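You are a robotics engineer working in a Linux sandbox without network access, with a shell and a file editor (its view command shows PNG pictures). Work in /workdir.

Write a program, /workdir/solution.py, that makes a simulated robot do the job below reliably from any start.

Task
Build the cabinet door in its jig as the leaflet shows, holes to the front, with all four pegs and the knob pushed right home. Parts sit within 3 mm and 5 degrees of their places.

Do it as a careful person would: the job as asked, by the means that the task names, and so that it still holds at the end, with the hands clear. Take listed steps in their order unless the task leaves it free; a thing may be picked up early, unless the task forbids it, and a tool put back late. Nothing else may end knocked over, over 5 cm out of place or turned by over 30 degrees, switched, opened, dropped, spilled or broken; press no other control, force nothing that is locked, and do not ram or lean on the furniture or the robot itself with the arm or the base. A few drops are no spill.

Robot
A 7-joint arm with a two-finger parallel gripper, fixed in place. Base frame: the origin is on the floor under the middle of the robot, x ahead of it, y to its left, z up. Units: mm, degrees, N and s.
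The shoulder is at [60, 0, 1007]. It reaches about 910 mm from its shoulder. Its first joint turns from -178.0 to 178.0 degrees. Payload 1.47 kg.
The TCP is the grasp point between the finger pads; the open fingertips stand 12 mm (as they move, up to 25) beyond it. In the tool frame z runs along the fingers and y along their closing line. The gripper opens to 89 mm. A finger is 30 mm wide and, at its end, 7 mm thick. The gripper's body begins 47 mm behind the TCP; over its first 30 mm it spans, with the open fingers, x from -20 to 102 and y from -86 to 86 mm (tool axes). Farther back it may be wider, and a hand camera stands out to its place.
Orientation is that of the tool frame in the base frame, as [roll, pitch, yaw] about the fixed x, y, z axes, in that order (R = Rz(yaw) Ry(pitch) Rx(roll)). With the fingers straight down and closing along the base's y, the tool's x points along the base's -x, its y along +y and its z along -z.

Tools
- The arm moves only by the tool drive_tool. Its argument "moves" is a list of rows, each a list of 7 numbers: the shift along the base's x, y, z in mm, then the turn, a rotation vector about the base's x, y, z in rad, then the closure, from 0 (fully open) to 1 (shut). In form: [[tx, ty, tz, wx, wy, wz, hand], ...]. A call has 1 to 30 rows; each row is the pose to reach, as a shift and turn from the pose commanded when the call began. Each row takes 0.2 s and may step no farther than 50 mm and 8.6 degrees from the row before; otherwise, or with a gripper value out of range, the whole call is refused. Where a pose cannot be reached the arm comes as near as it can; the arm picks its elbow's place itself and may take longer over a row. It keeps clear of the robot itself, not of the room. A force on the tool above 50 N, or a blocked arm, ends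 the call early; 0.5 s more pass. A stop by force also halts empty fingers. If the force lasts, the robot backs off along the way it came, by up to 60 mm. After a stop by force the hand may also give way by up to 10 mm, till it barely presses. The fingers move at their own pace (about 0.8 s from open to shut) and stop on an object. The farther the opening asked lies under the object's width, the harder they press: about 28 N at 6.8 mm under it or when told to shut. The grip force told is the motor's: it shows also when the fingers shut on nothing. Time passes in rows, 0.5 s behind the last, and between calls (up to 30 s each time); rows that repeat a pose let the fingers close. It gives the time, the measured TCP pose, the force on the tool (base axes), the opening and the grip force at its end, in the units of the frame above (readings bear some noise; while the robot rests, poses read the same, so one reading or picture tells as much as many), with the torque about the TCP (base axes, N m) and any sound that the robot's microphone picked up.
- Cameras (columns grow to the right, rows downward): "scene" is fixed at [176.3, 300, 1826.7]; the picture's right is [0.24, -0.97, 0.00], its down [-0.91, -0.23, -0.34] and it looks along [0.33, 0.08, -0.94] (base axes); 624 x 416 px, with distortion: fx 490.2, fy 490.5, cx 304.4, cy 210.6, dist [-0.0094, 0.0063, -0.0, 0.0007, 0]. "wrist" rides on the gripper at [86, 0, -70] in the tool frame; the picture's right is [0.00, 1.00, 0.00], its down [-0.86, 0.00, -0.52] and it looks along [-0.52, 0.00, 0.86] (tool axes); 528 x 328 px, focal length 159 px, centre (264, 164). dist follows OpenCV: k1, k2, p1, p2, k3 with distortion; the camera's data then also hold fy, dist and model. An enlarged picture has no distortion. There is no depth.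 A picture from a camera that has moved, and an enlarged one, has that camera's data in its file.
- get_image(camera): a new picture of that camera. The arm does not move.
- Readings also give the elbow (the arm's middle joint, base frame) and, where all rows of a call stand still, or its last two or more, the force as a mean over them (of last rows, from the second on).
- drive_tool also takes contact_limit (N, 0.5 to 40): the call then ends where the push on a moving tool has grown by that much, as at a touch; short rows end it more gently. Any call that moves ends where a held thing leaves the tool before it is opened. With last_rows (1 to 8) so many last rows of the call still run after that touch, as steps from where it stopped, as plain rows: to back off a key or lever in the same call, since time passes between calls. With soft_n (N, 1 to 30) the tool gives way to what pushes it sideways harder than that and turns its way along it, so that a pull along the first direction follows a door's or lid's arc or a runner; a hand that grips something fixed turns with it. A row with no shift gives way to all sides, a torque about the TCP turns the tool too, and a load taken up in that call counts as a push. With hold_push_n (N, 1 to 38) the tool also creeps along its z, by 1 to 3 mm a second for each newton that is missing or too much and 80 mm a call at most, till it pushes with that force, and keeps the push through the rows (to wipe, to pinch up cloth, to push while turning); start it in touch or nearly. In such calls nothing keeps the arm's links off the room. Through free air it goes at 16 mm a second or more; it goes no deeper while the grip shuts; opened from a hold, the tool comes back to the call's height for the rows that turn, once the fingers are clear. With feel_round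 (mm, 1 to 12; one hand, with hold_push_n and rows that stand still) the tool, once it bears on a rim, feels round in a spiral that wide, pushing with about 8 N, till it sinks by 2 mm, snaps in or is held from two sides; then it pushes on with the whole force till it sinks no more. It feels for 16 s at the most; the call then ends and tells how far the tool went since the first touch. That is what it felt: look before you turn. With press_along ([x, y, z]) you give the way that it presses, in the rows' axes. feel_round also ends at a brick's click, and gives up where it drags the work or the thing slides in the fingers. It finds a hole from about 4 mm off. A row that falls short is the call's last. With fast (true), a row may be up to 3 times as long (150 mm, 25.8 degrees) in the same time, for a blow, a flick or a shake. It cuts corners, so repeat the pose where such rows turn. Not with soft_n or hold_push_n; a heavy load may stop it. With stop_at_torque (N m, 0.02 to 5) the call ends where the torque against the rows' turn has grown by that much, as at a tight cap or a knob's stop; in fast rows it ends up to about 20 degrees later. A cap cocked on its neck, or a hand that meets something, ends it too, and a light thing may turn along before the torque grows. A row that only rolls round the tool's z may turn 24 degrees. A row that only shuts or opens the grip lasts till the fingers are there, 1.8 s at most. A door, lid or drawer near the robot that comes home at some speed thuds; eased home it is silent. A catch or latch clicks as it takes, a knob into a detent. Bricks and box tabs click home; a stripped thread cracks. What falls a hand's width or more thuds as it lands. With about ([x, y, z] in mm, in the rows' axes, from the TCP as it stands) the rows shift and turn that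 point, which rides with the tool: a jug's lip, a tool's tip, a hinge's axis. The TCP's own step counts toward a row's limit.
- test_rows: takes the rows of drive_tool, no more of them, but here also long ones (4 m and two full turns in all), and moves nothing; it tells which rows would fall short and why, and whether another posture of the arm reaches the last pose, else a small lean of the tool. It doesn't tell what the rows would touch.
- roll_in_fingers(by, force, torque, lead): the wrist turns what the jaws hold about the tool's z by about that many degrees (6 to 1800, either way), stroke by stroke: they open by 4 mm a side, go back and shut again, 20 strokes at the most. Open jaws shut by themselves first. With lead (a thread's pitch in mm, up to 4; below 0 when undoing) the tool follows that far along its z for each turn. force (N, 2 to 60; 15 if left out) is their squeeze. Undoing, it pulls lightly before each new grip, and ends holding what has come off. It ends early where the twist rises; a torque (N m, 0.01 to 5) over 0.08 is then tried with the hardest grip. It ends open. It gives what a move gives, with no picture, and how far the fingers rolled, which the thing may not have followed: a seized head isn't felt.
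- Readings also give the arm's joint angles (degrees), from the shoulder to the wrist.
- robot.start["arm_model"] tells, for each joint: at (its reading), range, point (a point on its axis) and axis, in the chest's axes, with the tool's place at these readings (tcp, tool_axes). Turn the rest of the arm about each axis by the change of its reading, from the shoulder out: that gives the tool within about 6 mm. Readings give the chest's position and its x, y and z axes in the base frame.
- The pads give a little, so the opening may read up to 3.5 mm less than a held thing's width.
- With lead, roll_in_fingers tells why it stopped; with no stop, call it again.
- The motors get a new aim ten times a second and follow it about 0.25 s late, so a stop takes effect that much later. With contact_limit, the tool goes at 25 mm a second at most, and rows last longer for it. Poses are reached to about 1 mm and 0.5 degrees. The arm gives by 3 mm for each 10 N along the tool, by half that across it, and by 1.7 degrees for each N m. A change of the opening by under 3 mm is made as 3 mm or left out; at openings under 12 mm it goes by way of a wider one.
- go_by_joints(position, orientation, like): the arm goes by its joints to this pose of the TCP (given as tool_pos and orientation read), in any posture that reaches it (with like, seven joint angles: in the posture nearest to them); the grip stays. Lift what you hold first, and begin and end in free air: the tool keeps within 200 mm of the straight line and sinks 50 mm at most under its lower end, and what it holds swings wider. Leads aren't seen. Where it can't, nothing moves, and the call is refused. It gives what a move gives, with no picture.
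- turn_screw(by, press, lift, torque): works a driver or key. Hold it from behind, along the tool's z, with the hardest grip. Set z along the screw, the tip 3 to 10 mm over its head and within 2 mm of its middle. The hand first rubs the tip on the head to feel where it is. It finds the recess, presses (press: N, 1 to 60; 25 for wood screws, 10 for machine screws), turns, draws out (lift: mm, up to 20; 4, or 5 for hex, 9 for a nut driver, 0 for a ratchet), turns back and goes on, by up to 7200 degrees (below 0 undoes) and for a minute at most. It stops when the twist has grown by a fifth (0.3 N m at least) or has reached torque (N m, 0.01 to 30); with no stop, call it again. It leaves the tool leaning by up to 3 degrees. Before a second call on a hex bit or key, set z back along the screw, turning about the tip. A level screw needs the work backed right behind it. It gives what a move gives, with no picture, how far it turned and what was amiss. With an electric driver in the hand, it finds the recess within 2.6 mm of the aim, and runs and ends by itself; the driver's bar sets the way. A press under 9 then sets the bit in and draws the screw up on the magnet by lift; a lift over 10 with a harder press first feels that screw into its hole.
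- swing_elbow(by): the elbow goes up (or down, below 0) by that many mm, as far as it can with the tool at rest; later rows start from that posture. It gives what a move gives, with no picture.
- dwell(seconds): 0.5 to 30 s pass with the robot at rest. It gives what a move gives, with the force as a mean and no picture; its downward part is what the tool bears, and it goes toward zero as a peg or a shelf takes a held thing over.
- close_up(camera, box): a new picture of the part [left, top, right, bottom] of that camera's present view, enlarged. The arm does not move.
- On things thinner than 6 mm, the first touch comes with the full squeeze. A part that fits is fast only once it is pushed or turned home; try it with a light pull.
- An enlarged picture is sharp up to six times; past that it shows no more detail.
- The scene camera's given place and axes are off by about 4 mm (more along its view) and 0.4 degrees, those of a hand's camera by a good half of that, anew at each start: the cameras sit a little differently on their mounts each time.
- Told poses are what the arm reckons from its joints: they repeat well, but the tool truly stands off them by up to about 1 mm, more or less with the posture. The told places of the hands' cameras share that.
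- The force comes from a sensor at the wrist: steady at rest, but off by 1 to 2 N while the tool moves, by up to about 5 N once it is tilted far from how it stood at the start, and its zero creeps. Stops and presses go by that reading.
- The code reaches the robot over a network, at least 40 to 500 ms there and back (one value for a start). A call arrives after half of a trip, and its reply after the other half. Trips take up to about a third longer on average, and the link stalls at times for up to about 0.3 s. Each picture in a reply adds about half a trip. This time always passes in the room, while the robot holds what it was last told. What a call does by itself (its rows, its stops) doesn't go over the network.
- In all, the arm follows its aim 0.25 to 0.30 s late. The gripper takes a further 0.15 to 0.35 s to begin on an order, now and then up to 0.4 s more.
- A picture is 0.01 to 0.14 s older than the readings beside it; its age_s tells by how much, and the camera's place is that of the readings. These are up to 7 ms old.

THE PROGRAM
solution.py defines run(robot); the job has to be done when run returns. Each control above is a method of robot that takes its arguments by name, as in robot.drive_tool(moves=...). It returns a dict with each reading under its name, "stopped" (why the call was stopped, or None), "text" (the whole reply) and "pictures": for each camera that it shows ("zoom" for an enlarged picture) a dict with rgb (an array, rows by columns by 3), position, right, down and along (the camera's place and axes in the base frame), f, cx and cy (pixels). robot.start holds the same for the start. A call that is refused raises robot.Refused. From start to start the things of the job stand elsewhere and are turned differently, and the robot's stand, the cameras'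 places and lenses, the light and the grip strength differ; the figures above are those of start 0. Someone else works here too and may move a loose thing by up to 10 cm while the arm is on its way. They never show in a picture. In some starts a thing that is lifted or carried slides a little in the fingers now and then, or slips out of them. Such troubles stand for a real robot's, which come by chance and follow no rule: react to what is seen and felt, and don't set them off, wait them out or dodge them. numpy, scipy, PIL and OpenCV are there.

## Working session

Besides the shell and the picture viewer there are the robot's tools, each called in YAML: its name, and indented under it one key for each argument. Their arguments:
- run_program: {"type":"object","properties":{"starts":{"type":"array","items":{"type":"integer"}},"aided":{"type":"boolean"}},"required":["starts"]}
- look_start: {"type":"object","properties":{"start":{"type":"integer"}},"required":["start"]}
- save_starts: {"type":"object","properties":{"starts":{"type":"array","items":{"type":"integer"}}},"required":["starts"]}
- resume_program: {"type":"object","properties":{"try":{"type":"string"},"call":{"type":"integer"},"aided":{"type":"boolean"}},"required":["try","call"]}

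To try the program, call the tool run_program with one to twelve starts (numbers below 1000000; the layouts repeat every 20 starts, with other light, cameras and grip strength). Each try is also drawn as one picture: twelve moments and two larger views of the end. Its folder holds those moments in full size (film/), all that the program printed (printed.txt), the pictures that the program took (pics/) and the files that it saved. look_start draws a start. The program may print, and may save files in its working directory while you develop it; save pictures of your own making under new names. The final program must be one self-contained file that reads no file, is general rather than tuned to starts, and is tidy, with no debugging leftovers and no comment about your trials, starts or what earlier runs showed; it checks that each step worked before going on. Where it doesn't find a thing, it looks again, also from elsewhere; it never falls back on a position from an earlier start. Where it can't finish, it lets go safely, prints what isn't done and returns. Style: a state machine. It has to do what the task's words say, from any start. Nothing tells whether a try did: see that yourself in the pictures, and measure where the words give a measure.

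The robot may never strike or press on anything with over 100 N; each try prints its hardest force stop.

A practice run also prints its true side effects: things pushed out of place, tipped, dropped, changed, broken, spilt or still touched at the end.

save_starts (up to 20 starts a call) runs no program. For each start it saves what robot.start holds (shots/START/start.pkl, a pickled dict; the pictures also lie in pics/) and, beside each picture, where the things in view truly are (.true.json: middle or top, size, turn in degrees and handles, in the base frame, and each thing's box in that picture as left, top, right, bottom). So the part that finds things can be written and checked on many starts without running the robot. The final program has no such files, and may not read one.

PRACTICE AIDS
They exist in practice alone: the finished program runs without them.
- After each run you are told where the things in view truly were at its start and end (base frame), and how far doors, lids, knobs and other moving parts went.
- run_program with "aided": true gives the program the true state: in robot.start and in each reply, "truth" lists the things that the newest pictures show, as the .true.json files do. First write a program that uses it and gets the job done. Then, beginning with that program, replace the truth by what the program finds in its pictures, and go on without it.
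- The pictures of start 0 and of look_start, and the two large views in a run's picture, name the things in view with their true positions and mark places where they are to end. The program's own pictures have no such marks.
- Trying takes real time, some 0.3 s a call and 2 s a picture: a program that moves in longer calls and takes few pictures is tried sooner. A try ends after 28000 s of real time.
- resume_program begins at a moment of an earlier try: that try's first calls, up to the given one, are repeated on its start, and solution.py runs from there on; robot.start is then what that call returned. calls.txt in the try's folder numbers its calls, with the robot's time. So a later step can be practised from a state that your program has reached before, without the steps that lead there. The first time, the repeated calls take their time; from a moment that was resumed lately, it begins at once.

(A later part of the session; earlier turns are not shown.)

```bash
cd /workdir; cat tools/held.py tools/grab.py
```

```text
# evaluate sight_held on stored situations: held.py SHAPE [slide] [half]
exec(open('/workdir/tools/data.py').read())
import types
def cases(name,first_only=True):
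    for f in sorted(glob.glob('/workdir/data/held_*.pkl')):
        last=None
        for d in pickle.load(open(f,'rb')):
            new=last is None or last['step']!=d['step'] or np.abs(last['grip']-d['grip']).max()>1e-6; last=d
            if d['part'][0]==name and (new or not first_only) and d['truth']: yield d
TN={'HINGE_STILE':'hinge stile','KNOB_STILE':'knob stile','END_RAIL':'end rail','MIDDLE_RAIL':'middle rail','PANEL':'door panel','PEG':'square peg','KNOB':'wooden knob'}
STEPS=leaflet()
def setup(d,slide=None):
    b=Builder.__new__(Builder); G=globals(); T=lambda e:Thing(G[e[0]],e[1].copy())
    b.steps=[replace(s) for s in STEPS]; fx=[T(e) for e in d['fixtures']]; b.bench=Bench(fx[0],b.steps); b.bench.fixtures={t.shape:t for t in fx}
    for s,e in zip(b.steps,d['door']): s.part=T(e)
    part=T(d['part']); b.bench.loose=[part]+[T(e) for e in d['loose']]; b.step=b.steps[d['step']]
    n,nom,*rest=d['berth']; host=Thing(G[n],nom) if n else joined(b.bench.door,nom)
    b.plan=Plan(part,part.pose,Grip(d['grip'],d['gap']),berth=Berth(host,*rest))
    b.arm=types.SimpleNamespace(held=part,pose=d['pose'],in_hand=d['in_hand'] if slide is None else slide@d['in_hand'],gap=d['gap']); part.pose=b.arm.pose@b.arm.in_hand
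    mounts={n:Mount(n=='scene') for n in d['mounts']}
    for n,(p,g) in d['mounts'].items(): mounts[n].pose,mounts[n].grey=p,g
    pics=iter(d['pics']); b.views=[]
    def look(cam,*a):
        c,p=next(pics); assert c==cam; b.views.append(View(p,mounts[c],hand_at(d['pose'],d['gap']))); return b.views[-1]
    b.eyes=types.SimpleNamespace(mounts=mounts,look=look)
    return b,part
def err(d,part,J):
    return min([(part.place-t['centre'])@J[:3,:3] for t in d['truth'] if t['name']==TN[d['part'][0]]] or [np.full(3,np.nan)],key=np.linalg.norm)
if __name__=='__main__':
    E=[]; size=float(sys.argv[2])
    for n,d in enumerate(cases(sys.argv[1])):
        if len(sys.argv)>3 and n%2!=int(sys.argv[3]): continue
        rng=np.random.default_rng(n); s=None
        if size:
            up=d['pose'][2,:3]*[1,0,1]; s=shift(*(up*rng.uniform(.3,1)*size+rng.normal(size=3)*[1,0,1]*size/6))@shift(z=15)@turn(Y,rng.normal()*4)@shift(z=-15)
        b,part=setup(d,s); J=b.bench.jig.pose; e0=err(d,part,J)
        try: b.sight_held()
        except Trouble as t: print(t)
        e=err(d,part,J); E.append(e)
        if abs(e[0])>2 or abs(e[2])>3.5: print(d['run'],d['k'],'before',e0.round(1),'after',e.round(1),'tilt %.0f'%np.degrees(np.arcsin(d['pose'][2,0])),'cam',apply(inv(d['in_hand']),[86,0,-70]).round())
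    E=np.abs(E); print(len(E),'mean',np.nanmean(E,axis=0).round(2),'x>2:',(E[:,0]>2).sum(),'x>4:',(E[:,0]>4).sum())
# replay runs with their own program; store each sight_held situation -> data/held_RUN.pkl
import pickle,glob,sys,os,numpy as np
from PIL import Image
src=open('/workdir/tools/data.py').read(); exec(src[src.index('def record'):])
os.makedirs('/workdir/data',exist_ok=True)
for run in sys.argv[1:]:
    code=open(f'/workdir/runs/{run}/solution.py').read(); code=code[:code.index('def run(robot)')]
    g={}; exec(compile(code,'s','exec'),g); N={id(v):k for k,v in g.items() if isinstance(v,g['Shape'])}
    r=Replay(run); b=g['Builder'](r); out=[]; B=g['Builder']; f=B.sight_held
    T=lambda ts:[(N[id(t.shape)],t.pose.copy()) for t in ts]
    def sh(self,*a,**k):
        part=self.arm.held; be=self.plan.berth; k0=r.k; e=self.eyes
        d=dict(run=run,k=k0,args=a,part=T([part])[0],pose=self.arm.pose,in_hand=self.arm.in_hand,gap=self.arm.gap,grip=self.plan.grip.pose,step=self.steps.index(self.step),
            berth=(N.get(id(be.host.shape)),be.nominal,be.seat,be.way,be.mouth,be.lead,be.final),door=T(self.bench.door),fixtures=T(self.bench.fixtures.values()),loose=T([t for t in self.bench.loose if t is not part]),
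            mounts={n:(m.pose,m.grey) for n,m in e.mounts.items()})
        try: return f(self,*a,**k)
        finally:
            c=r.calls[k0:r.k]; d['pics']=[(x[1]['camera'],x[2]['pictures']['zoom']) for x in c]; d['truth']=[t for x in c for t in x[2].get('truth') or []]; d['result']=part.pose; out.append(d)
    B.sight_held=sh
    try: b.run()
    except (EndOfRecord,AssertionError) as e: print('stopped',repr(e))
    pickle.dump(out,open(f'/workdir/data/held_{run}.pkl','wb')); print(run,len(out),flush=True)
```

```bash
cd /workdir && cat src/10_geom.py src/20_solids.py src/25_kit.py src/30_fit.py
```

```text
import contextlib
import copy
import functools
import itertools
from dataclasses import dataclass, replace

import cv2
import numpy as np
from scipy import linalg, ndimage
from scipy.spatial import ConvexHull
from scipy.spatial.transform import Rotation


# ---------------------------------------------------------------------------
# Poses: 4 x 4 matrices, in mm; angles in degrees
# ---------------------------------------------------------------------------

X, Y, Z = np.eye(3)


def shift(x=0.0, y=0.0, z=0.0):
    pose = np.eye(4)
    pose[:3, 3] = x, y, z
    return pose


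def turn(axis, degrees):
    return nudge([0, 0, 0, *(np.asarray(axis) * degrees)])


def nudge(six):
    """The pose of a shift (first three) and a rotation vector (last three)."""
    pose = shift(*six[:3])
    pose[:3, :3] = cv2.Rodrigues(np.radians(np.array(six[3:], float)))[0]
    return pose


def six_of(pose):
    return np.r_[pose[:3, 3], Rotation.from_matrix(pose[:3, :3]).as_rotvec(degrees=True)]


def inv(pose):
    back = np.eye(4)
    back[:3, :3] = pose[:3, :3].T
    back[:3, 3] = -pose[:3, :3].T @ pose[:3, 3]
    return back


def turned_like(pose):
    return shift(*-pose[:3, 3]) @ pose


def apply(pose, points):
    return np.asarray(points) @ pose[:3, :3].T + pose[:3, 3]


def frame(x, y, z, origin):
    pose = shift(*origin)
    pose[:3, :3] = Rotation.from_matrix(np.column_stack([x, y, z])).as_matrix()
    return pose


def unit(vector):
    return vector / np.maximum(np.linalg.norm(vector, axis=-1, keepdims=True), 1e-9)


def heading(vector):
    return np.degrees(np.arctan2(vector[1], vector[0]))


def apart(a, b):
    """How far two poses are from each other, in mm and in degrees."""
    six = six_of(inv(a) @ b)
    return np.linalg.norm(six[:3]), np.linalg.norm(six[3:])


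# ---------------------------------------------------------------------------
# Shapes: convex solids, and the edges that a camera sees of them
# ---------------------------------------------------------------------------

class Solid:
    """The convex hull of some corners."""

    def __init__(self, corners):
        hull = ConvexHull(corners)
        self.planes = np.unique(hull.equations.round(5), axis=0)
        edges, sides = [], []
        for face, others in enumerate(hull.neighbors):
            for k, other in enumerate(others):
                normals = hull.equations[[face, other], :3]
                if face < other and normals[0] @ normals[1] < 0.9999:
                    edges.append(hull.points[np.delete(hull.simplices[face], k)])
                    sides.append(normals)
        self.edges, self.sides = np.array(edges), np.array(sides)

    def distance(self, points):
        """About how far points lie outside; below zero inside."""
        return (points @ self.planes[:, :3].T + self.planes[:, 3]).max(axis=-1)

    def entry(self, eye, points):
        """The share of the way from an eye to each point that lies before the solid; 1 if it is not in the way."""
        at_eye = self.planes[:, :3] @ eye + self.planes[:, 3] + 0.08
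        at_end = points @ self.planes[:, :3].T + self.planes[:, 3] + 0.08
        crossing = at_eye / (at_eye - at_end + 1e-12)
        enter = np.where(at_eye > 0, np.where(at_end > 0, 2.0, crossing), 0.0).max(axis=1)
        leave = np.where((at_eye <= 0) & (at_end > 0), crossing, 1.0).min(axis=1)
        return np.where((enter > 0) & (enter < leave), enter, 1.0)


def box_corners(x, y, z):
    return np.array(list(itertools.product(x, y, z)), float)


def box(x, y, z):
    return Solid(box_corners(x, y, z))


def span(size, middle=0.0):
    return np.array([middle - size / 2, middle + size / 2])


def bevelled(x, y, z, inset, rise):
    """A box that is bevelled round its face at z[1]."""
    narrower = np.array([inset, -inset])
    brim = z[1] - np.sign(z[1] - z[0]) * rise
    return Solid(np.vstack([box_corners(x, y, [z[0], brim]),
                            box_corners(x + narrower, y + narrower, [z[1]])]))


def loop(points):
    return np.stack([points, np.roll(points, -1, axis=0)], axis=1)


def rectangle(x, y, z):
    return loop(box_corners(x, y, z)[[0, 1, 3, 2]])


def ring(radius, y, count=24):
    angles = np.arange(count) * 2 * np.pi / count
    return np.column_stack([radius * np.cos(angles), np.full(count, y), radius * np.sin(angles)])


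def spread_along(edges, counts):
    """So many points on each edge, and the edge's direction at each."""
    edge = np.repeat(np.arange(len(edges)), counts)
    share = (np.arange(len(edge)) - (np.cumsum(counts) - counts)[edge] + 0.5) / counts[edge]
    runs = edges[edge, 1] - edges[edge, 0]
    return edges[edge, 0] + share[:, None] * runs, unit(runs)


class Shape:
    """Solids, lines on their faces such as the rims of holes, and pockets in which other things may sit."""

    def __init__(self, solids, lines=(), wood=None, pockets=()):
        self.solids, self.lines, self.wood, self.pockets = solids, lines, wood, pockets
        self.edges = np.concatenate([solid.edges for solid in solids] + list(lines))
        self.sides = np.concatenate([solid.sides for solid in solids] + [0 * line for line in lines])
        self.crease = np.sum(self.sides[:, 0] * self.sides[:, 1], axis=1) < 0.94
        self.lengths = np.linalg.norm(self.edges[:, 1] - self.edges[:, 0], axis=1)
        self.corners = np.unique(self.edges.reshape(-1, 3), axis=0)
        self.low, self.high = self.corners.min(axis=0), self.corners.max(axis=0)
        self.radius = np.linalg.norm(self.corners, axis=1).max()
        self.levers = np.radians(np.linalg.norm((self.high - self.low) * (1 - np.eye(3)), axis=1) / 2)  # mm a degree
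        counts = (self.lengths / max(4, self.radius / 50)).astype(int)
        self.skin = np.vstack([self.corners, spread_along(self.edges, counts)[0],
                               *(solid.edges.mean(axis=(0, 1)) for solid in solids if not pockets)])

    def marks(self, spacing, eye):
        """Points on the edges that face an eye, and the edges' directions there."""
        facing = np.einsum('esk,ek->es', self.sides, eye - self.edges[:, 0]) >= 0
        shown = np.where(self.crease, facing.any(axis=1), facing[:, 0] != facing[:, 1])
        counts = np.maximum(1, np.round((self.lengths[shown] / spacing) ** 0.8))
        return spread_along(self.edges[shown], counts.astype(int))

    def distance(self, points, enough):
        """About how far the nearest of some points lies outside, up to `enough`."""
        near = points[np.all((points > self.low - enough) & (points < self.high + enough), axis=1)]
        if not len(near):
            return enough
        distances = np.min([solid.distance(near) for solid in self.solids], axis=0)
        for pocket in self.pockets:
            distances = np.maximum(distances, -pocket.distance(near).clip(0))
        return min(enough, distances.min())


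class Thing:
    """A shape at a pose."""

    def __init__(self, shape, pose):
        self.shape, self.pose = shape, pose

    @property
    def place(self):
        return self.pose[:3, 3]

    @property
    def corners(self):
        return apply(self.pose, self.shape.corners)

    def entry(self, eye, points):
        back = inv(self.pose)
        eye, points = apply(back, eye), apply(back, points)
        near = np.linalg.norm(np.cross(unit(points - eye), eye), axis=1) < self.shape.radius + 5
        shares = np.ones(len(points))
        if near.any():
            shares[near] = np.min([solid.entry(eye, points[near]) for solid in self.shape.solids], axis=0)
        return shares

    def clearance(self, others, enough):
        """About how far the nearest of other things is, up to `enough`; below zero if they overlap."""
        for other in others:
            distance = np.linalg.norm(other.place - self.place)
            if enough > -3 and distance < self.shape.radius + other.shape.radius + enough:
                relative = inv(self.pose) @ other.pose
                enough = self.shape.distance(apply(relative, other.shape.skin), enough)
                enough = other.shape.distance(apply(inv(relative), self.shape.skin), enough)
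        return enough


def joined(things, pose):
    """Several things as one, with its origin at a pose."""
    members = [(inv(pose) @ thing.pose, thing.shape) for thing in things]
    solids = [Solid(apply(at, solid.edges.reshape(-1, 3))) for at, shape in members for solid in shape.solids]
    return Thing(Shape(solids, [apply(at, line) for at, shape in members for line in shape.lines]), pose)


# ---------------------------------------------------------------------------
# The kit. Each part has the axes of the finished door: x to the right,
# y from the front to the back, z up. Fixtures have their origin on the bench.
# ---------------------------------------------------------------------------

BENCH_TOP = 740.0
RAIL_X = 127.5          # end rails and peg holes, from the middle of a stile
PANEL_X = RAIL_X / 2
HOLE_Z = 7.5            # peg holes, from the middle of a stile toward its groove
KNOB_HOLE = np.array([70.0, 0.0, 4.5])
FACE = -9.5             # the door's front
DOOR_GIVE = 0.09        # how far the door leans back under a push, for each mm over the lower pegs
SIDES = (-1, 1)

# Kinds of wood: the ranges of their warmth and redness over those of the grey bench.
PLYWOOD = np.array([[24, 80], [-3, 20]])
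PALE_WOOD = np.array([[14, 40], [2, 9.5]])
PANEL_WOOD = np.array([[21, 48], [5, 12]])
DARK_WOOD = np.array([[21, 75], [9, 24]])


def jig_shape():
    solids = [box(span(330), [-40, 45], [0, 40])]
    for side in SIDES:
        solids += [bevelled(span(40, 60 * side), span(18, -19), [40, 64], 2, 3),
                   bevelled(span(40, 60 * side), span(30, 25), [40, 80], 2, 3),
                   bevelled(span(14, 158 * side), span(40), [40, 56], 2, 3)]
    return Shape(solids, wood=PLYWOOD)


def stile_shape(groove_side, more_lines=()):
    holes = [rectangle(span(8.7, RAIL_X * side), [FACE], span(8.7, HOLE_Z * groove_side)) for side in SIDES]
    groove = rectangle(span(283), span(7), [22.5 * groove_side])
    return Shape([box(span(300), span(19), span(45))], [groove, *holes, *more_lines], PALE_WOOD,
                 [box(span(283), span(7), span(40, 12 * groove_side))])


def rail_shape(groove_sides, holed):
    tenons = [bevelled(span(27), span(6), [55 * end, 83 * end], 1.5, 3) for end in SIDES]
    lines = []
    for side in groove_sides:
        lines.append(rectangle([22.5 * side], span(7), span(110))[::2])
        lines += [rectangle([22.5 * side, 14.5 * side], span(7), [55 * end])[1:] for end in SIDES]
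    if holed:
        lines += [rectangle(span(9.3), [3 * side], span(9.3, 70 * end)) for side in SIDES for end in SIDES]
    return Shape([box(span(45), span(19), span(110)), *tenons], lines, PALE_WOOD)


def turned(*profile):
    return Solid(np.vstack([ring(radius, y) for radius, y in profile]))


JIG = jig_shape()
RAIL_RACK = Shape([box(span(80), span(220), [0, 34])], [], PLYWOOD,
                  [box(span(29), span(8, y), [5, 40]) for y in (-80, 0, 80)])
PANEL_RACK = Shape([box(span(120), span(120), [0, 26])], [], PLYWOOD,
                   [box(span(99), span(8, y), [5, 40]) for y in (-35, 35)])
TRAY = Shape([box(span(210), span(40), [0, 8]), box([-105, 45], span(16), [8, 22]), box([60, 105], span(40), [8, 24])],
             [loop(ring(5, 24, 12)[:, [0, 2, 1]] + 82.5 * X)], PLYWOOD, [box(span(10, 82.5), span(10), [10, 30])])
HINGE_STILE = stile_shape(1)
KNOB_STILE = stile_shape(-1, [loop(ring(4.6, FACE, 12) + KNOB_HOLE)])
STILES = (HINGE_STILE, KNOB_STILE)
END_RAIL = rail_shape([1], holed=True)
MIDDLE_RAIL = rail_shape(SIDES, holed=False)
PANEL = Shape([Solid(np.vstack([box_corners(span(96.4), span(6), span(119)),
                                box_corners(span(93.4), span(3), span(125))]))], wood=PANEL_WOOD)
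PEG = Shape([Solid(np.vstack([box_corners(span(8), span(30), span(8)),
                              box_corners(span(5.3), span(34), span(5.3))]))], wood=DARK_WOOD)
KNOB = Shape([turned((8.2, -20.5), (14, -16.5), (14, -7.5), (7.3, -3.5)), turned((7.3, -3.5), (7.3, 4.5)),
              turned((7.3, 4.5), (9, 8.5)), turned((4.25, 8.5), (4.25, 19.3), (3.2, 20.5))],
             wood=DARK_WOOD)

# The holes and grooves that tell a part's sides apart: (middle, outward direction, direction across).
HOLLOWS = {
    HINGE_STILE: [([x, FACE, HOLE_Z], -Y, X) for x in (-RAIL_X, RAIL_X)]
    + [([x, 0, 22.5], Z, Y) for x in (-RAIL_X, 0, RAIL_X)],
    KNOB_STILE: [([x, FACE, -HOLE_Z], -Y, X) for x in (-RAIL_X, RAIL_X)] + [(KNOB_HOLE + FACE * Y, -Y, X)]
    + [([x, 0, -22.5], -Z, Y) for x in (-RAIL_X, 0, RAIL_X)],
    END_RAIL: [([22.5, 0, z], X, Y) for z in (-30, 0, 30)]}


# ---------------------------------------------------------------------------
# Measuring: fitting shapes to the edges in pictures
# ---------------------------------------------------------------------------

def doubt(mm, degrees, pivot=np.eye(4)):
    """The doubt about a pose: standard deviations along and about the axes of a pivot on it."""
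    axes, lever = pivot[:3, :3], np.cross(pivot[:3, 3], pivot[:3, :3].T).T
    return np.block([[axes * mm, np.radians(lever * degrees)], [0 * axes, axes * degrees]])


class Mount:
    """What is learnt about a camera: how it sits off its told pose, and the tints that it gives to the bench."""

    def __init__(self, sees_arm):
        self.pose, self.grey, self.sees_arm = np.eye(4), np.zeros(3), sees_arm


class View:
    """A picture with its camera, and the hand as it stood then."""

    def __init__(self, picture, mount, hand=None):
        self.rgb = np.asarray(picture['rgb'])
        self.image = 100 * np.log(cv2.GaussianBlur(self.rgb.astype(np.float32), (0, 0), 0.7) + 25)
        self.told = frame(picture['right'], picture['down'], picture['along'], picture['position'])
        self.mount, self.hand = mount, hand
        self.focal = np.array([picture['f'], picture.get('fy', picture['f'])])
        self.centre = np.array([picture['cx'], picture['cy']])
        self.size = np.array(self.rgb.shape[1::-1])
        slope = np.linalg.norm(np.gradient(cv2.blur(self.image, (1, 7))[::4], axis=1), axis=2)
        self.grain = max(0.4, float(np.median(slope)))

    @property
    def pose(self):
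        return self.told @ self.mount.pose

    def tints(self):
        """The warmth, the redness and the brightness of each pixel."""
        smooth = cv2.GaussianBlur(self.rgb.astype(np.float32), (0, 0), 1.2)
        return 100 * np.log(smooth + 5) @ np.float32([[1, 1.2, 0], [0, -2, 0], [-1, 0.8, 1]])

    def veil(self):
        """One where the white arm is in the picture."""
        warmth, _, brightness = np.moveaxis(self.tints - self.mount.grey, 2, 0)
        white = np.uint8((warmth < 14) & (brightness > 22) & self.mount.sees_arm)
        return cv2.dilate(cv2.erode(white, np.ones((15, 15))), np.ones((21, 21)))

    def learn_grey(self):
        """Take the cooler half of the picture for the bench."""
        tints = self.tints.reshape(-1, 3)
        self.mount.grey = np.median(tints[tints[:, 0] < np.median(tints[:, 0])], axis=0)

    def likeness(self, wood):
        """How much each pixel looks like a kind of wood, from 0 to 1."""
        tints = (self.tints - self.mount.grey)[..., :2]
        beyond = np.abs(tints - tints.clip(*wood.T)) / [6, 2.5]
        return (1 - beyond.max(axis=2)).clip(0, 1).astype(np.float32)

    def project(self, points):
        """Pixels (counted from the picture's corner) and depths of points."""
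        local = apply(inv(self.pose), points)
        depth = np.maximum(local[..., 2], 1e-3)
        return local[..., :2] / depth[..., None] * self.focal + self.centre, depth

    def shows(self, points, things, border=6):
        pixels, depth = self.project(points)
        seen = (depth > 15) & np.all((pixels > border) & (pixels < self.size - border), axis=1)
        seen &= self.read(self.veil, pixels) == 0
        for thing in [*things, self.hand]:
            if seen.any():
                seen[seen] = thing.entry(self.pose[:3, 3], points[seen]) == 1
        return seen

    def read(self, image, pixels):
        """An image's values at these pixels; zero outside it."""
        count = pixels.size // 2
        grid = np.resize((pixels - 0.5).clip(-1e4, 1e4).astype(np.float32), (count // 1000 + 1, 1000, 2))
        values = cv2.remap(image, grid, None, cv2.INTER_LINEAR).reshape(-1, *image.shape[2:])
        return values[:count].reshape(pixels.shape[:-1] + image.shape[2:])


class Trace:
    """The edges that a view shows within `reach` mm across each visible edge of a thing."""

    PEAKS = 6

    def __init__(self, view, thing, things, reach):
        self.view, self.thing = view, thing
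        eye = apply(inv(thing.pose), view.pose[:3, 3])
        spacing = np.clip(5 * np.linalg.norm(eye) / view.focal[0], thing.shape.radius / 100, 8)
        marks, ways = thing.shape.marks(spacing, eye)
        seen = view.shows(apply(thing.pose, marks), [thing] + [t for t in things if t is not thing])
        self.marks, ways = marks[seen], ways[seen]
        self.count = len(self.marks)
        if not self.count:
            return
        self.pixels, depth = view.project(apply(thing.pose, self.marks))
        along = unit(view.project(apply(thing.pose, self.marks + 0.1 * ways))[0] - self.pixels)
        self.across = along[:, ::-1] * [1, -1]
        self.scale = view.focal[0] / depth                   # pixels a mm
        self.blur = np.hypot(0.45, 0.1 * self.scale)         # pixels by which a true edge may be off
        self._find_peaks(along, np.clip(reach * self.scale, 3, 110))

    def _find_peaks(self, along, reach):
        steps = np.arange(-int(reach.max()) - 3, int(reach.max()) + 4)
        lines = self.pixels[:, None] + steps[:, None] * self.across[:, None]
        profile = np.mean([self.view.read(self.view.image, lines + k * along[:, None])
                           for k in (-3, -1.5, 0, 1.5, 3)], axis=0)
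        slope = np.linalg.norm(np.gradient(profile, axis=1), axis=2)
        usable = (np.abs(steps) <= reach[:, None]) & np.all((lines > 4) & (lines < self.view.size - 4), axis=2)
        peaks = slope * (slope == ndimage.maximum_filter1d(slope, 5, axis=1)) * usable
        best = np.argsort(-peaks, axis=1)[:, :self.PEAKS]
        rows = np.arange(self.count)[:, None]
        left, top, right = (slope[rows, (best + k).clip(0, len(steps) - 1)] for k in (-1, 0, 1))
        self.offsets = steps[best] + np.clip(0.5 * (right - left) / (2 * top - left - right + 1e-6), -0.5, 0.5)
        contrast = peaks[rows, best] / self.view.grain
        self.strengths = np.clip(np.log(contrast / 2 + 1e-6) / 2, 0, 1) ** 0.7

    def misses(self):
        """How far each edge found lies from where the present poses put it, in pixels."""
        pixels = self.view.project(apply(self.thing.pose, self.marks))[0]
        return self.offsets - np.sum((pixels - self.pixels) * self.across, axis=1)[:, None]

    def slopes(self, unknown):
        """How the edges move in the picture as a thing or a mount is nudged."""
        relative = inv(self.view.pose) @ self.thing.pose
        local = apply(relative, self.marks)
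        pull = np.column_stack([self.across, -np.sum(self.across * local[:, :2], axis=1) / local[:, 2]])
        pull *= self.scale[:, None]
        if unknown is self.view.mount:
            return -np.hstack([pull, np.radians(np.cross(local, pull))])
        pull = pull @ relative[:3, :3]
        return np.hstack([pull, np.radians(np.cross(self.marks, pull))]) * (unknown is self.thing)


class Fit:
    """The edges of some things in some views, as a linear problem in the unknown poses.

    `doubts` gives the doubt about each unknown."""

    def __init__(self, views, traced, things, doubts, reach):
        self.doubts, self.support, self.share = doubts, 0.0, 0.0
        traces = [Trace(view, thing, things, reach) for view in views for thing in traced]
        traces = [trace for trace in traces if trace.count]
        self.count = sum(trace.count for trace in traces)
        if not self.count:
            return
        self.misses = np.vstack([trace.misses() for trace in traces])
        self.strengths = np.vstack([trace.strengths for trace in traces])
        self.scale = np.concatenate([trace.scale for trace in traces])
        self.blur = np.concatenate([trace.blur for trace in traces])
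        self.foremost = np.concatenate([np.full(trace.count, trace.thing is traced[0]) for trace in traces])
        self.slopes = np.vstack([np.hstack([trace.slopes(unknown) @ spread
                                            for unknown, spread in doubts.items()]) for trace in traces])

    def _match(self, guesses, slack):
        """For each guess and mark: the weight and the miss of the edge that suits it best."""
        width = np.hypot(self.blur, slack * self.scale)
        moved = guesses @ self.slopes.T
        weights = self.strengths * np.exp(-0.25 * ((self.misses - moved[..., None]) / width[:, None]) ** 2)
        return weights.max(axis=2), self.misses[np.arange(self.count), weights.argmax(axis=2)], width

    def settle(self, guesses, slacks, prior):
        """Draw each guess to the edges near it; return the best one."""
        for slack in slacks:
            weights, misses, width = self._match(guesses, slack)
            weighted = (self.slopes * (0.25 * weights / width ** 2)[..., None]).transpose(0, 2, 1)
            normal = weighted @ self.slopes + np.eye(len(prior))
            guesses = np.linalg.solve(normal, weighted @ misses[..., None] + prior[:, None])[..., 0]
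        weights = self._match(guesses, 0)[0]
        best = np.argmax(weights.sum(axis=1) - 0.5 * np.sum((guesses - prior) ** 2, axis=1))
        told = self.slopes / self.blur[:, None]
        least = linalg.eigvalsh(told.T * weights[best] @ told + 0.5 * np.eye(len(prior)),
                                told.T @ told + np.eye(len(prior)))[0]
        self.support = (2 * weights[best].mean() + least) / 3
        self.share = weights[best] @ self.foremost / (self.foremost.sum() + 1)
        self.covariance = np.linalg.inv(normal[best])
        return guesses[best]

    def _sift(self, start, strays, slack):
        """Settle a guess and the most promising of some that stray from it."""
        guesses = np.vstack([start, start + strays])
        scores = np.concatenate([self._match(some, slack)[0].sum(axis=1) for some in np.array_split(guesses, 20)])
        chosen = guesses[np.r_[0, np.argsort(-scores)[:2 + len(strays) // 50]]]
        return self.settle(chosen, slack * np.array([1.5, 1, 1, 0.7, 0.5, 0.35, 0.2, 0.1, 0, 0]), 0 * start)

    def search(self, slack):
        """The best of many guesses: from all over the range of doubt, then from along the first unknown's axes."""
        axes = np.eye(self.slopes.shape[1])
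        best = self._sift(0 * axes[0], np.random.default_rng(0).normal(size=(600, len(axes))), slack)
        return self._sift(best, np.kron(np.linspace(-4.5, 4.5, 36)[:, None], axes[:3]), slack / 6)

    def adopt(self, guess):
        for (unknown, spread), six in zip(self.doubts.items(), guess.reshape(-1, 6)):
            unknown.pose = unknown.pose @ nudge(spread @ six)


def measure(views, traced, things, doubts, reach):
    """Move the unknowns till the traced things fit the views; `things` may hide them.

    Returns the last fit, whose `support` is the share of the edges that were found."""
    done = np.zeros(6 * len(doubts))
    for stage, width in enumerate([reach, min(reach, 2.5), 1.0]):
        fit = Fit(views, traced, things, doubts, width)
        if fit.count < 8:
            break
        if stage == 0:
            guess = fit.search(reach / 8)
        else:
            guess = fit.settle(0 * done[None], width * np.array([0.2, 0.1, 0.05, 0, 0]), -done)
        fit.adopt(guess)
        done += guess
    return fit
```

```bash
cd /workdir && cat src/70_build.py
```

```text
# ---------------------------------------------------------------------------
# The job, as a state machine: each state returns the next one
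# ---------------------------------------------------------------------------

# The hand's poses on the jig for measuring it; and for looking over the bench, with the x of each picture's middle.
CLOSE_STATIONS = [shift(120, -50, 170) @ downward(180, -25), shift(0, -20, 150) @ downward(180),
                  shift(-60, 0, 170) @ downward(-90)]
FRONT_STATION = shift(0, -140, 200) @ downward(0, 25)
TOURS = [[(shift(40, -120, 310) @ downward(180, -25), (60, -230, 350)),
          (shift(0, 20, 320) @ downward(180), (-150, 150)),
          (shift(-120, -230, 255) @ downward(-50, 20), (-230, 60)),
          (shift(300, -230, 255) @ downward(50, 20), (0, 320))],
         [(shift(-330, -60, 280) @ downward(90), (-330, -100)),
          (shift(-100, 60, 320) @ downward(-120), (-200, 100)),
          (shift(200, 40, 320) @ downward(150), (100, 400)),
          (shift(60, -150, 290) @ downward(90), (-60, 200)),
          (shift(440, -130, 270) @ downward(120), (250, 500))]]


class Builder:
    ROUNDS = 20     # how often one step may be taken up anew
    SEARCHES = 5    # how often the bench is searched for one step
    # For each look at a fitted part: how proud a peg may then stand, and the force of the press that else follows.
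    CHECKS = [(0.7, 22), (1.3, 32), (2.0, 32), (2.5, 0)]
    # Where a part is tried in its opening: how far along the jig and how far across it.
    TRIES = [(0, 0), (0, -1.4), (0, 1.4), (1.5, 0), (-1.5, 0), (3, 0), (-3, 0)]

    def __init__(self, robot):
        self.arm = Arm(robot)
        self.eyes = Eyes(robot, self.arm)
        self.steps = leaflet()
        self.bench = self.step = self.planner = self.plan = None
        self.rounds = self.searches = 0
        self.checks = []    # those that are left for a part that has been let go in its berth

    def run(self):
        state = self.find_jig
        while state:
            try:
                state = state()
            except Trouble as trouble:
                print(f'{state.__name__}: {trouble}')
                self.rounds += 1
                remedy = self.trace_slip if isinstance(trouble, Slip) else self.recover
                state = remedy if self.rounds < self.ROUNDS else self.give_up

    # -- Finding things --

    def find_jig(self):
        """Look for the jig where the scene camera looks, then beside that."""
        scene, self.bench = self.eyes.whole['scene'].pose, None
        bearing = heading(scene[:3, 3] + scene[:3, 2] * (BENCH_TOP - scene[2, 3]) / scene[2, 2])
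        aside = (0, -40, 40, -80, 80)[self.rounds % 5]
        area = patch(turn(Z, bearing + aside - 90) @ shift(0, 560, BENCH_TOP), span(1100), span(700))
        self.arm.travel(area.pose @ shift(0, -20, 330) @ downward(180, -20), [Thing(area.shape, shift(z=270) @ area.pose)])
        view = self.eyes.look('wrist', apply(area.pose, box_corners(span(1100), span(700), [0])))
        view.learn_grey()
        if not (jig := find_level([view], JIG, area, [])):
            raise Trouble('the jig was not found')
        jig.pose = shift(*jig.place[:2], BENCH_TOP) @ turn(Z, heading(jig.pose[:3, 0]))
        self.bench = Bench(jig, self.steps)
        return self.calibrate

    def calibrate(self):
        """Measure the jig, and with it how the wrist camera sits."""
        jig, views = self.bench.jig, []
        for station in CLOSE_STATIONS:
            self.stand_at(station)
            views += [self.look_over('wrist', span(170, x), [-40, 45], [0, 80]) for x in (-85, 85)]
        doubts = {jig: doubt([3, 3, 0], [0, 0, 0.6]), views[0].mount: doubt([2, 2, 3], 0.3)}
        if measure(views, [jig], [], doubts, 10).support < 0.4:
            raise Trouble('the jig could not be measured')
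        self.bench = Bench(jig, self.steps)
        return self.choose

    def look_around(self):
        """Look over the bench from several sides, and from others if that was in vain."""
        bench, views = self.bench, []
        for station, middles in TOURS[self.searches % len(TOURS)]:
            self.stand_at(shift(self.searches // 2 * 70) @ station)
            self.arm.set_gap(FULL_GAP)
            here = [self.look_over('wrist', span(360, x), [-215, 100]) for x in middles]
            if not views and not self.searches:
                here[0].learn_grey()
            mount = copy.copy(here[0].mount)    # the arm errs a little, in each posture in its own way
            for view in here:
                view.mount = mount
            views += here
        self.searches += 1
        if not bench.find_fixtures(views):
            raise Trouble('the racks were not found')
        above = [self.look_over('scene', span(360, x), [-215, 100]) for x in (-170, 150)]
        above[0].learn_grey()
        measure(above, bench.things(), bench.things(), {above[0].mount: doubt([3, 3, 6], 0.35)}, 22)
        bench.take_stock(views + above)
        return self.choose

    # -- One step of the leaflet --

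    def choose(self):
        step = next((step for step in self.steps if not step.part), None)
        if not step:
            return self.inspect
        if step is not self.step:
            self.step, self.rounds, self.searches = step, 0, 0
        self.rounds += 1
        self.planner, self.plan = Planner(self.arm, self.bench, step), None
        if self.rounds >= self.ROUNDS:
            return self.give_up
        if self.bench.stock(step.kind):
            return self.approach
        return self.look_around if self.searches < self.SEARCHES else self.give_up

    def approach(self):
        """Hover before a part and make sure of where it lies."""
        self.plan = self.planner.plan()
        for _ in range(4):
            part = self.plan.part
            if self.arm.gap > self.plan.gap + 3:
                self.narrow(self.plan.gap)
            self.go(self.plan.hover)
            if not self.bench.confirm([self.eyes.look('wrist', part.corners, 12)], part):
                return self.look_around
            self.plan = self.planner.plan()
            distance, angle = apart(self.arm.aim, self.plan.hover)
            if self.plan.part is part and distance < 25 and angle < 16:
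                return self.grasp if self.plan.gap else self.drag
        raise Trouble(f'the {self.step.name} could not be measured')

    def drag(self):
        """Slide a part to where the fingers have room to take it."""
        arm, plan = self.arm, self.plan
        arm.set_gap(0)
        arm.drive(plan.hover)
        arm.drive(shift(z=10) @ plan.pick, limit=6)
        if not arm.drive(shift(z=-20) @ plan.pick, pace=2, limit=4):
            arm.drive(shift(z=-5) @ arm.aim)
            arm.drive(shift(*(plan.berth.pose() - plan.start)[:3, 3]) @ arm.aim, pace=5, limit=20)
            plan.part.pose = plan.berth.pose()
        arm.drive(shift(z=40) @ arm.aim)
        return self.choose

    def grasp(self):
        arm, plan = self.arm, self.plan
        arm.set_gap(plan.gap)
        arm.drive(plan.hover)
        touched = not arm.drive(plan.pick, limit=8)
        if touched and apart(arm.aim, plan.pick)[0] > 4:
            raise Trouble('the fingers met something')
        if not touched and hand_at(shift(z=-3) @ plan.pick, plan.gap).clearance(self.bench.obstacles(plan.part), 0) < 0:
            touched = not arm.drive(shift(z=-6) @ plan.pick, pace=1, limit=4)   # feel for what the part lies on
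            if not touched:
                arm.drive(plan.pick)
        if touched:
            arm.drive(shift(z=0.7 + fingertip(plan.grip.width) - fingertip(plan.gap)) @ arm.aim)
        arm.set_gap(0)
        if not -3.8 < arm.gap - plan.grip.width < 2.5:
            raise Trouble(f'the fingers did not close on the {self.step.name} as they should')
        arm.held, arm.in_hand = plan.part, inv(arm.aim) @ plan.start
        if not arm.drive(shift(z=35) @ arm.aim, limit=38):
            arm.held = None
            raise Trouble(f'the {self.step.name} does not come up')
        return self.carry

    def carry(self):
        """Bring the part before its berth, and see how it has kept its place in the fingers."""
        porch = self.plan.berth.porch
        for stop in self.planner.stops(porch):
            with contextlib.suppress(NoWay):
                self.go(stop)
        self.go(porch @ inv(self.arm.in_hand))
        self.sight_held()
        return self.fit

    def fit(self):
        """Line the part up and put it in; if it does not go in, draw it back and measure it anew."""
        arm, berth = self.arm, self.plan.berth
        plug = berth.final and self.step.kind.plug
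        for attempt in range(5 if plug else 3):
            self.align()
            if self.push(attempt) if plug else self.lower():
                return self.release
            back = berth.mouth + STAND_OFF + 10 - berth.proud(arm.held)
            arm.drive(shift(*(-back * berth.inward)) @ arm.aim, limit=25)
            if not plug:
                arm.drive(shift(*(berth.nominal[:3, :3] @ berth.lead)) @ arm.aim, limit=6)
            arm.rest()
            self.sight_held()
        raise Trouble(f'the {self.step.name} does not go in')

    def release(self):
        arm, part, berth = self.arm, self.plan.part, self.plan.berth
        gap = self.planner.opening(part, berth.pose(max(berth.proud(part), 0) + 3), arm.grip)
        arm.held, part.pose, self.checks = None, berth.pose(), self.CHECKS * berth.final
        arm.set_gap(gap or arm.gap + 8)
        arm.drive(arm.aim @ shift(z=-HOVER), 15)
        if berth.final:
            return self.check
        self.bench.let_settle(part)
        return self.choose

    def check(self):
        """See that the part is right home, and press it if it is not."""
        part, berth = self.plan.part, self.plan.berth
        tolerance, force = self.checks[0]
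        there = self.sight_seated() or self.feel_seated()
        silent = part.shape is KNOB and force and not self.arm.snapped
        self.step.done = there and berth.proud(part) < {PEG: tolerance, PANEL: 4}.get(part.shape, 2.2) and not silent
        if there and force and not self.step.done:
            del self.checks[0]
            self.press(force)
            return self.check
        self.checks = []
        if there and not (self.step.done or self.step.kind.plug):
            raise Trouble(f'the {self.step.name} does not go right home')
        self.bench.loose.remove(part)
        if not there:
            raise Trouble(f'the {self.step.name} is not in its place')
        self.step.part, part.pose = part, self.bench.jig.pose @ self.step.seat
        return self.choose

    # -- The ends --

    def inspect(self):
        """Draw the hand away, and see that the door stands true in its jig."""
        jig, door = self.bench.jig, joined(self.bench.door, self.bench.jig.pose)
        self.stand_at(FRONT_STATION)
        views = [self.look_over('wrist', span(170, x), [-40, 10], [0, 240]) for x in (-85, 85)]
        doubts = {door: doubt(0.7, [0.7, 0.1, 0.1], shift(z=50)), views[0].mount: doubt(0.7, 0.2)}
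        share = measure(views, [door, jig], [door, jig], doubts, 10).share
        off = np.abs(door.corners - apply(jig.pose, door.shape.corners)).max()
        left = [f'the {step.name} is not right home' for step in self.steps if not step.done]
        left += ['the door does not stand true in its jig'] * bool(share < SEEN or off > 3)
        print('Not done: ' + '; '.join(left) if left else 'The door is built.')

    def trace_slip(self):
        """Find out where a part is that has left the fingers: in its berth, or else somewhere on the bench."""
        berth = self.plan.berth
        self.back_off()
        self.checks = self.CHECKS * bool(berth.final and berth.holds(self.plan.part) and self.feel_seated())
        return self.check if self.checks else self.look_around

    def recover(self):
        """Get clear after a trouble, and go on from what is then seen."""
        arm, plan = self.arm, self.plan
        if not self.step:
            return self.find_jig
        if plan:
            plan.grip.cost += 5
        self.back_off()
        if self.checks:
            return self.check
        if arm.held and (plan := self.planner.plan_anew(plan.berth)):
            self.plan, arm.in_hand = plan, inv(plan.grip.pose)
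            return self.carry
        self.let_go()
        return self.look_around

    def give_up(self):
        print('Not done:', ', '.join(step.name for step in self.steps if not step.done) or 'the last look at the door')
        for means in (self.back_off, self.let_go, lambda: self.stand_at(TOURS[0][0][0])) if self.step else ():
            with contextlib.suppress(Trouble):
                means()

    # -- Means --

    def go(self, pose):
        self.arm.travel(pose, self.bench.obstacles(but=self.arm.held))

    def stand_at(self, station):
        """Go to a pose on the jig, or as near to it as the arm reaches with ease and the things leave room."""
        pose = self.bench.jig.pose @ station
        for _ in range(12):
            if hand_at(pose, FULL_GAP).clearance(self.bench.obstacles(), 20) < 20:
                pose = shift(z=20) @ pose
            elif not any(strain < 45 for strain, _ in self.arm.kinematics.postures(pose)):
                pose = shift(*(25 * np.sign(450 - np.linalg.norm(pose[:2, 3])) * unit(pose[:2, 3]))) @ pose
            else:
                break
        self.go(pose)

    def look_over(self, camera, x, y, z=(0,)):
        return self.eyes.look(camera, apply(self.bench.jig.pose, box_corners(x, y, z)))

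    def narrow(self, gap):
        """Narrow the empty fingers, once they are clear of what may stand between them."""
        arm = self.arm
        for _ in range(3):
            if hand_at(arm.aim, gap).clearance(self.bench.things(), 8) < 8:
                arm.drive(arm.aim @ shift(z=-15))
        arm.set_gap(gap)

    def back_off(self):
        """Draw the hand back from what it touches, with what it holds."""
        arm = self.arm
        if not arm.held and arm.closure == 1:
            arm.set_gap(arm.gap + 13)
        if arm.clearance(arm.aim, self.bench.obstacles(but=arm.held), arm.ROOM) < arm.ROOM:
            way = arm.aim[:3, 2]
            if arm.held:
                berth = self.plan.berth
                way = berth.inward if berth.holds(arm.held, 2 * STAND_OFF) else -Z
            with contextlib.suppress(Trouble):
                arm.drive(shift(*(-50 * way)) @ arm.aim, limit=25)

    def let_go(self):
        """Lower what is in the hand onto a free place of the bench, however it sits in the fingers."""
        arm, bench, part = self.arm, self.bench, self.arm.held
        if not part:
            return
        for _, berth in self.planner.spare_places(part, turned_like(inv(bench.jig.pose) @ part.pose))[:8]:
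            with contextlib.suppress(Trouble):
                self.go(berth.pose(50) @ inv(arm.in_hand))
                break
        with contextlib.suppress(Trouble):
            arm.drive(shift(z=BENCH_TOP - 20 - part.corners[:, 2].min()) @ arm.aim, limit=5)
        arm.held = None
        bench.let_settle(part)
        self.back_off()

    def sight(self, part, sure, unsure, strays, more_views=()):
        """Measure a part together with the host of its berth; return the share of its edges that was found.

        It is sought where it should be, with little and with much doubt, and then from some stray poses."""
        bench, berth, expected = self.bench, self.plan.berth, part.pose
        depths = apply(inv(berth.host.pose), part.corners) @ berth.way
        views = [self.eyes.look('scene', part.corners, 35), self.eyes.look('wrist', part.corners, 20), *more_views]
        if np.ptp(depths) > 100:
            views.append(self.eyes.look('wrist', part.corners[depths > depths.max() - 10], 30))
        scene, things = views[0], [thing for thing in bench.things(but=part)
                                   if thing not in bench.door and thing.shape is not berth.host.shape] + [berth.host]

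        def attempt(pose, spread, reach):
            part.pose, berth.host.pose, scene.mount = pose, berth.nominal, copy.copy(self.eyes.mounts['scene'])
            doubts = {part: spread, berth.host: doubt([0.9, 0.5, 0.6], [0.6, 0.05, 0.1], shift(z=60)),
                      scene.mount: doubt(1.2, 0.1, inv(scene.pose) @ pose)}
            return measure(views, [part, berth.host], [part, *things], doubts, reach).share, part.pose, berth.host.pose

        far = 10 + part.shape.radius / 15
        results = [attempt(expected, sure, 5), attempt(expected, unsure, far)]
        odds = np.array([(1 + 2.5 / part.shape.radius) * results[0][0], results[1][0]])
        if strays and odds.max() < 0.66:
            swarm = Swarm(views, part.shape, things)
            results += [attempt(pose, unsure / 2, far / 2) for pose in strays(swarm)]
            shares, poses, _ = map(np.array, zip(*results))
            odds = np.r_[odds, 0.82 * shares[2:]] * (0.3 + swarm.colour(poses, swarm.inner)[0])
        share, part.pose, berth.host.pose = results[odds.argmax()]
        return share

    def sight_held(self, slid=True):
        """Measure the part in the hand, which may have `slid` or swung in the fingers; tell how far it did."""
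        arm, part = self.arm, self.arm.held
        expected, pads = part.pose, inv(arm.in_hand) @ shift(z=15)

        def strays(swarm):
            steps = 14 * CHANCE.normal(size=(2, 3000, 3))
            poses = expected @ pads @ nudges(steps[0] * (X + Z), steps[1] * Y) @ inv(pads)
            return swarm.climb(poses, False, arm.pose[:3, 1])[:4]

        sure = doubt(0.35, 0.25, pads)
        unsure = doubt([4, 0.5, 4], [0.3, 3, 0.3], pads) if slid else sure
        share = self.sight(part, sure, unsure, strays if slid and not self.step.kind.plug else None)
        if share < (0.22 if part.shape is KNOB else 0.33):
            part.pose = expected
            raise Trouble(f'the {self.step.name} is not seen in the fingers')
        arm.in_hand = inv(arm.pose) @ part.pose
        return np.abs(part.corners - apply(expected, part.shape.corners)).max()

    def sight_seated(self):
        """Measure the part that has been put into its berth; tell whether it is there."""
        part, berth = self.plan.part, self.plan.berth
        along, mouth = np.abs(berth.way), shift(*(part.shape.high * berth.way / 2))
        unsure = doubt(0.5 + 4 * along, min(3, 50 / part.shape.radius) * (1.1 - along), mouth)
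        views = []
        if self.step.kind.plug:     # from straight ahead, a plug that sags looks like one that stands proud
            views.append(self.eyes.look('wrist', part.corners, 20))
            with contextlib.suppress(Trouble):
                self.arm.drive(shift(*-70 * np.sign(berth.seat[0, 3]) * berth.nominal[:3, 0]) @ self.arm.aim, limit=6)
        outs = [berth.pose(out) for out in (0, 6, 12, 18)]
        share = self.sight(part, doubt(0.4 + 1.5 * along, 0.3), unsure, lambda _: outs, views)
        return share > (0.48 if part.shape is PEG else 0.3)

    def align(self):
        """Line the part up before its opening. A panel is seen edge-on, which tells little in front of other wood."""
        arm, berth = self.arm, self.plan.berth
        for _ in range(3):
            left = arm.aim
            if berth.final and self.planner.placing_cost(arm.held, arm.grip, berth) == np.inf:
                raise Trouble(f'the {self.step.name} has slid too far in the fingers')
            arrived = arm.drive(berth.pose(berth.mouth + STAND_OFF) @ inv(arm.in_hand), limit=6)
            if not arrived:
                arm.drive(left, limit=15)
            arm.rest()
            if self.sight_held(arm.held.shape is not PANEL) < 1.2 and arrived:
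                break

    def lower(self):
        """Lower the part into its berth, trying a little to each side where it meets a rim; tell whether it is in."""
        arm, part, berth = self.arm, self.plan.part, self.plan.berth
        short = min(self.planner.shortfall(part, arm.grip, berth), (0.7 if berth.early else 0.25) * berth.mouth)
        seated = berth.pose(short or (-3 if berth.mouth else -0.5)) @ inv(arm.in_hand)
        for x, y in self.TRIES:
            goal = shift(*(berth.nominal[:3, :2] @ [x, y])) @ seated
            arm.drive(shift(z=(arm.aim - goal)[2, 3]) @ goal, limit=6)
            arm.drive(goal, pace=1.5, limit=5)
            if berth.proud(part) < short + (5 if berth.mouth else 9):
                return True
            arm.drive(shift(z=4) @ arm.aim)
            arm.rest()
        return berth.proud(part) < short + berth.mouth / 4

    def push(self, attempt):
        """Push the plug in the hand into its hole; tell whether it went in."""
        arm, part, berth = self.arm, self.plan.part, self.plan.berth
        aside = shift(*(berth.nominal[:3, [0, 2]] @ self.TRIES[attempt]))
        arm.drive(aside @ berth.pose(berth.mouth + STAND_OFF) @ inv(arm.in_hand), limit=6)
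        idle = arm.force
        arm.drive(aside @ berth.pose(-3) @ inv(arm.in_hand), limit=6)
        if berth.proud(part) + berth.give > berth.mouth - 6:
            arm.shove(berth.inward, 10 + 2 * attempt, berth.proud(part) + berth.give, idle)
        if berth.proud(part) + 0.8 * berth.give > berth.mouth - 4:
            return False
        arm.shove(berth.inward, 19, berth.proud(part) + berth.give + 3, idle)
        return True

    @contextlib.contextmanager
    def fingertips(self, out):
        """Set the shut fingers `out` mm before the head of the part in the berth, and take them away afterward."""
        arm, berth, kind = self.arm, self.plan.berth, self.step.kind
        heads = yawed([kind.head.pose], 1 if kind.plug else 4)
        head = min(heads, key=lambda head: self.planner.strain(berth.pose(out) @ head @ shift(z=-HOVER / 2)))
        tip = apply(head, [-15 * kind.plug, 0, fingertip(0)])
        aside = apply(self.plan.part.pose, tip) - apply(berth.pose(), tip)
        before = shift(*aside) @ berth.pose(out) @ head
        self.narrow(0)
        self.go(before @ shift(z=-HOVER / 2))
        arm.drive(before, limit=6)
        yield
        arm.drive(before, 5)
        arm.drive(before @ shift(z=-HOVER / 2), 15)
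        arm.set_gap(30)

    def feel_seated(self):
        """Feel for the part in its berth; tell whether it is there."""
        arm, part, berth = self.arm, self.plan.part, self.plan.berth
        part.pose = berth.pose()
        with self.fingertips(22):
            start = arm.pose
            touched = not arm.drive(shift(*(31 * berth.inward)) @ arm.aim, pace=2, limit=3.5)
            part.pose = berth.pose(23 + berth.give / 5 - (arm.pose - start)[:3, 3] @ berth.inward)
        return touched

    def press(self, force):
        """Press the part in the berth home."""
        berth = self.plan.berth
        with self.fingertips(8):
            self.arm.shove(berth.inward, force, berth.proud(self.plan.part) + berth.give + 15, self.arm.force)


def run(robot):
    Builder(robot).run()
```

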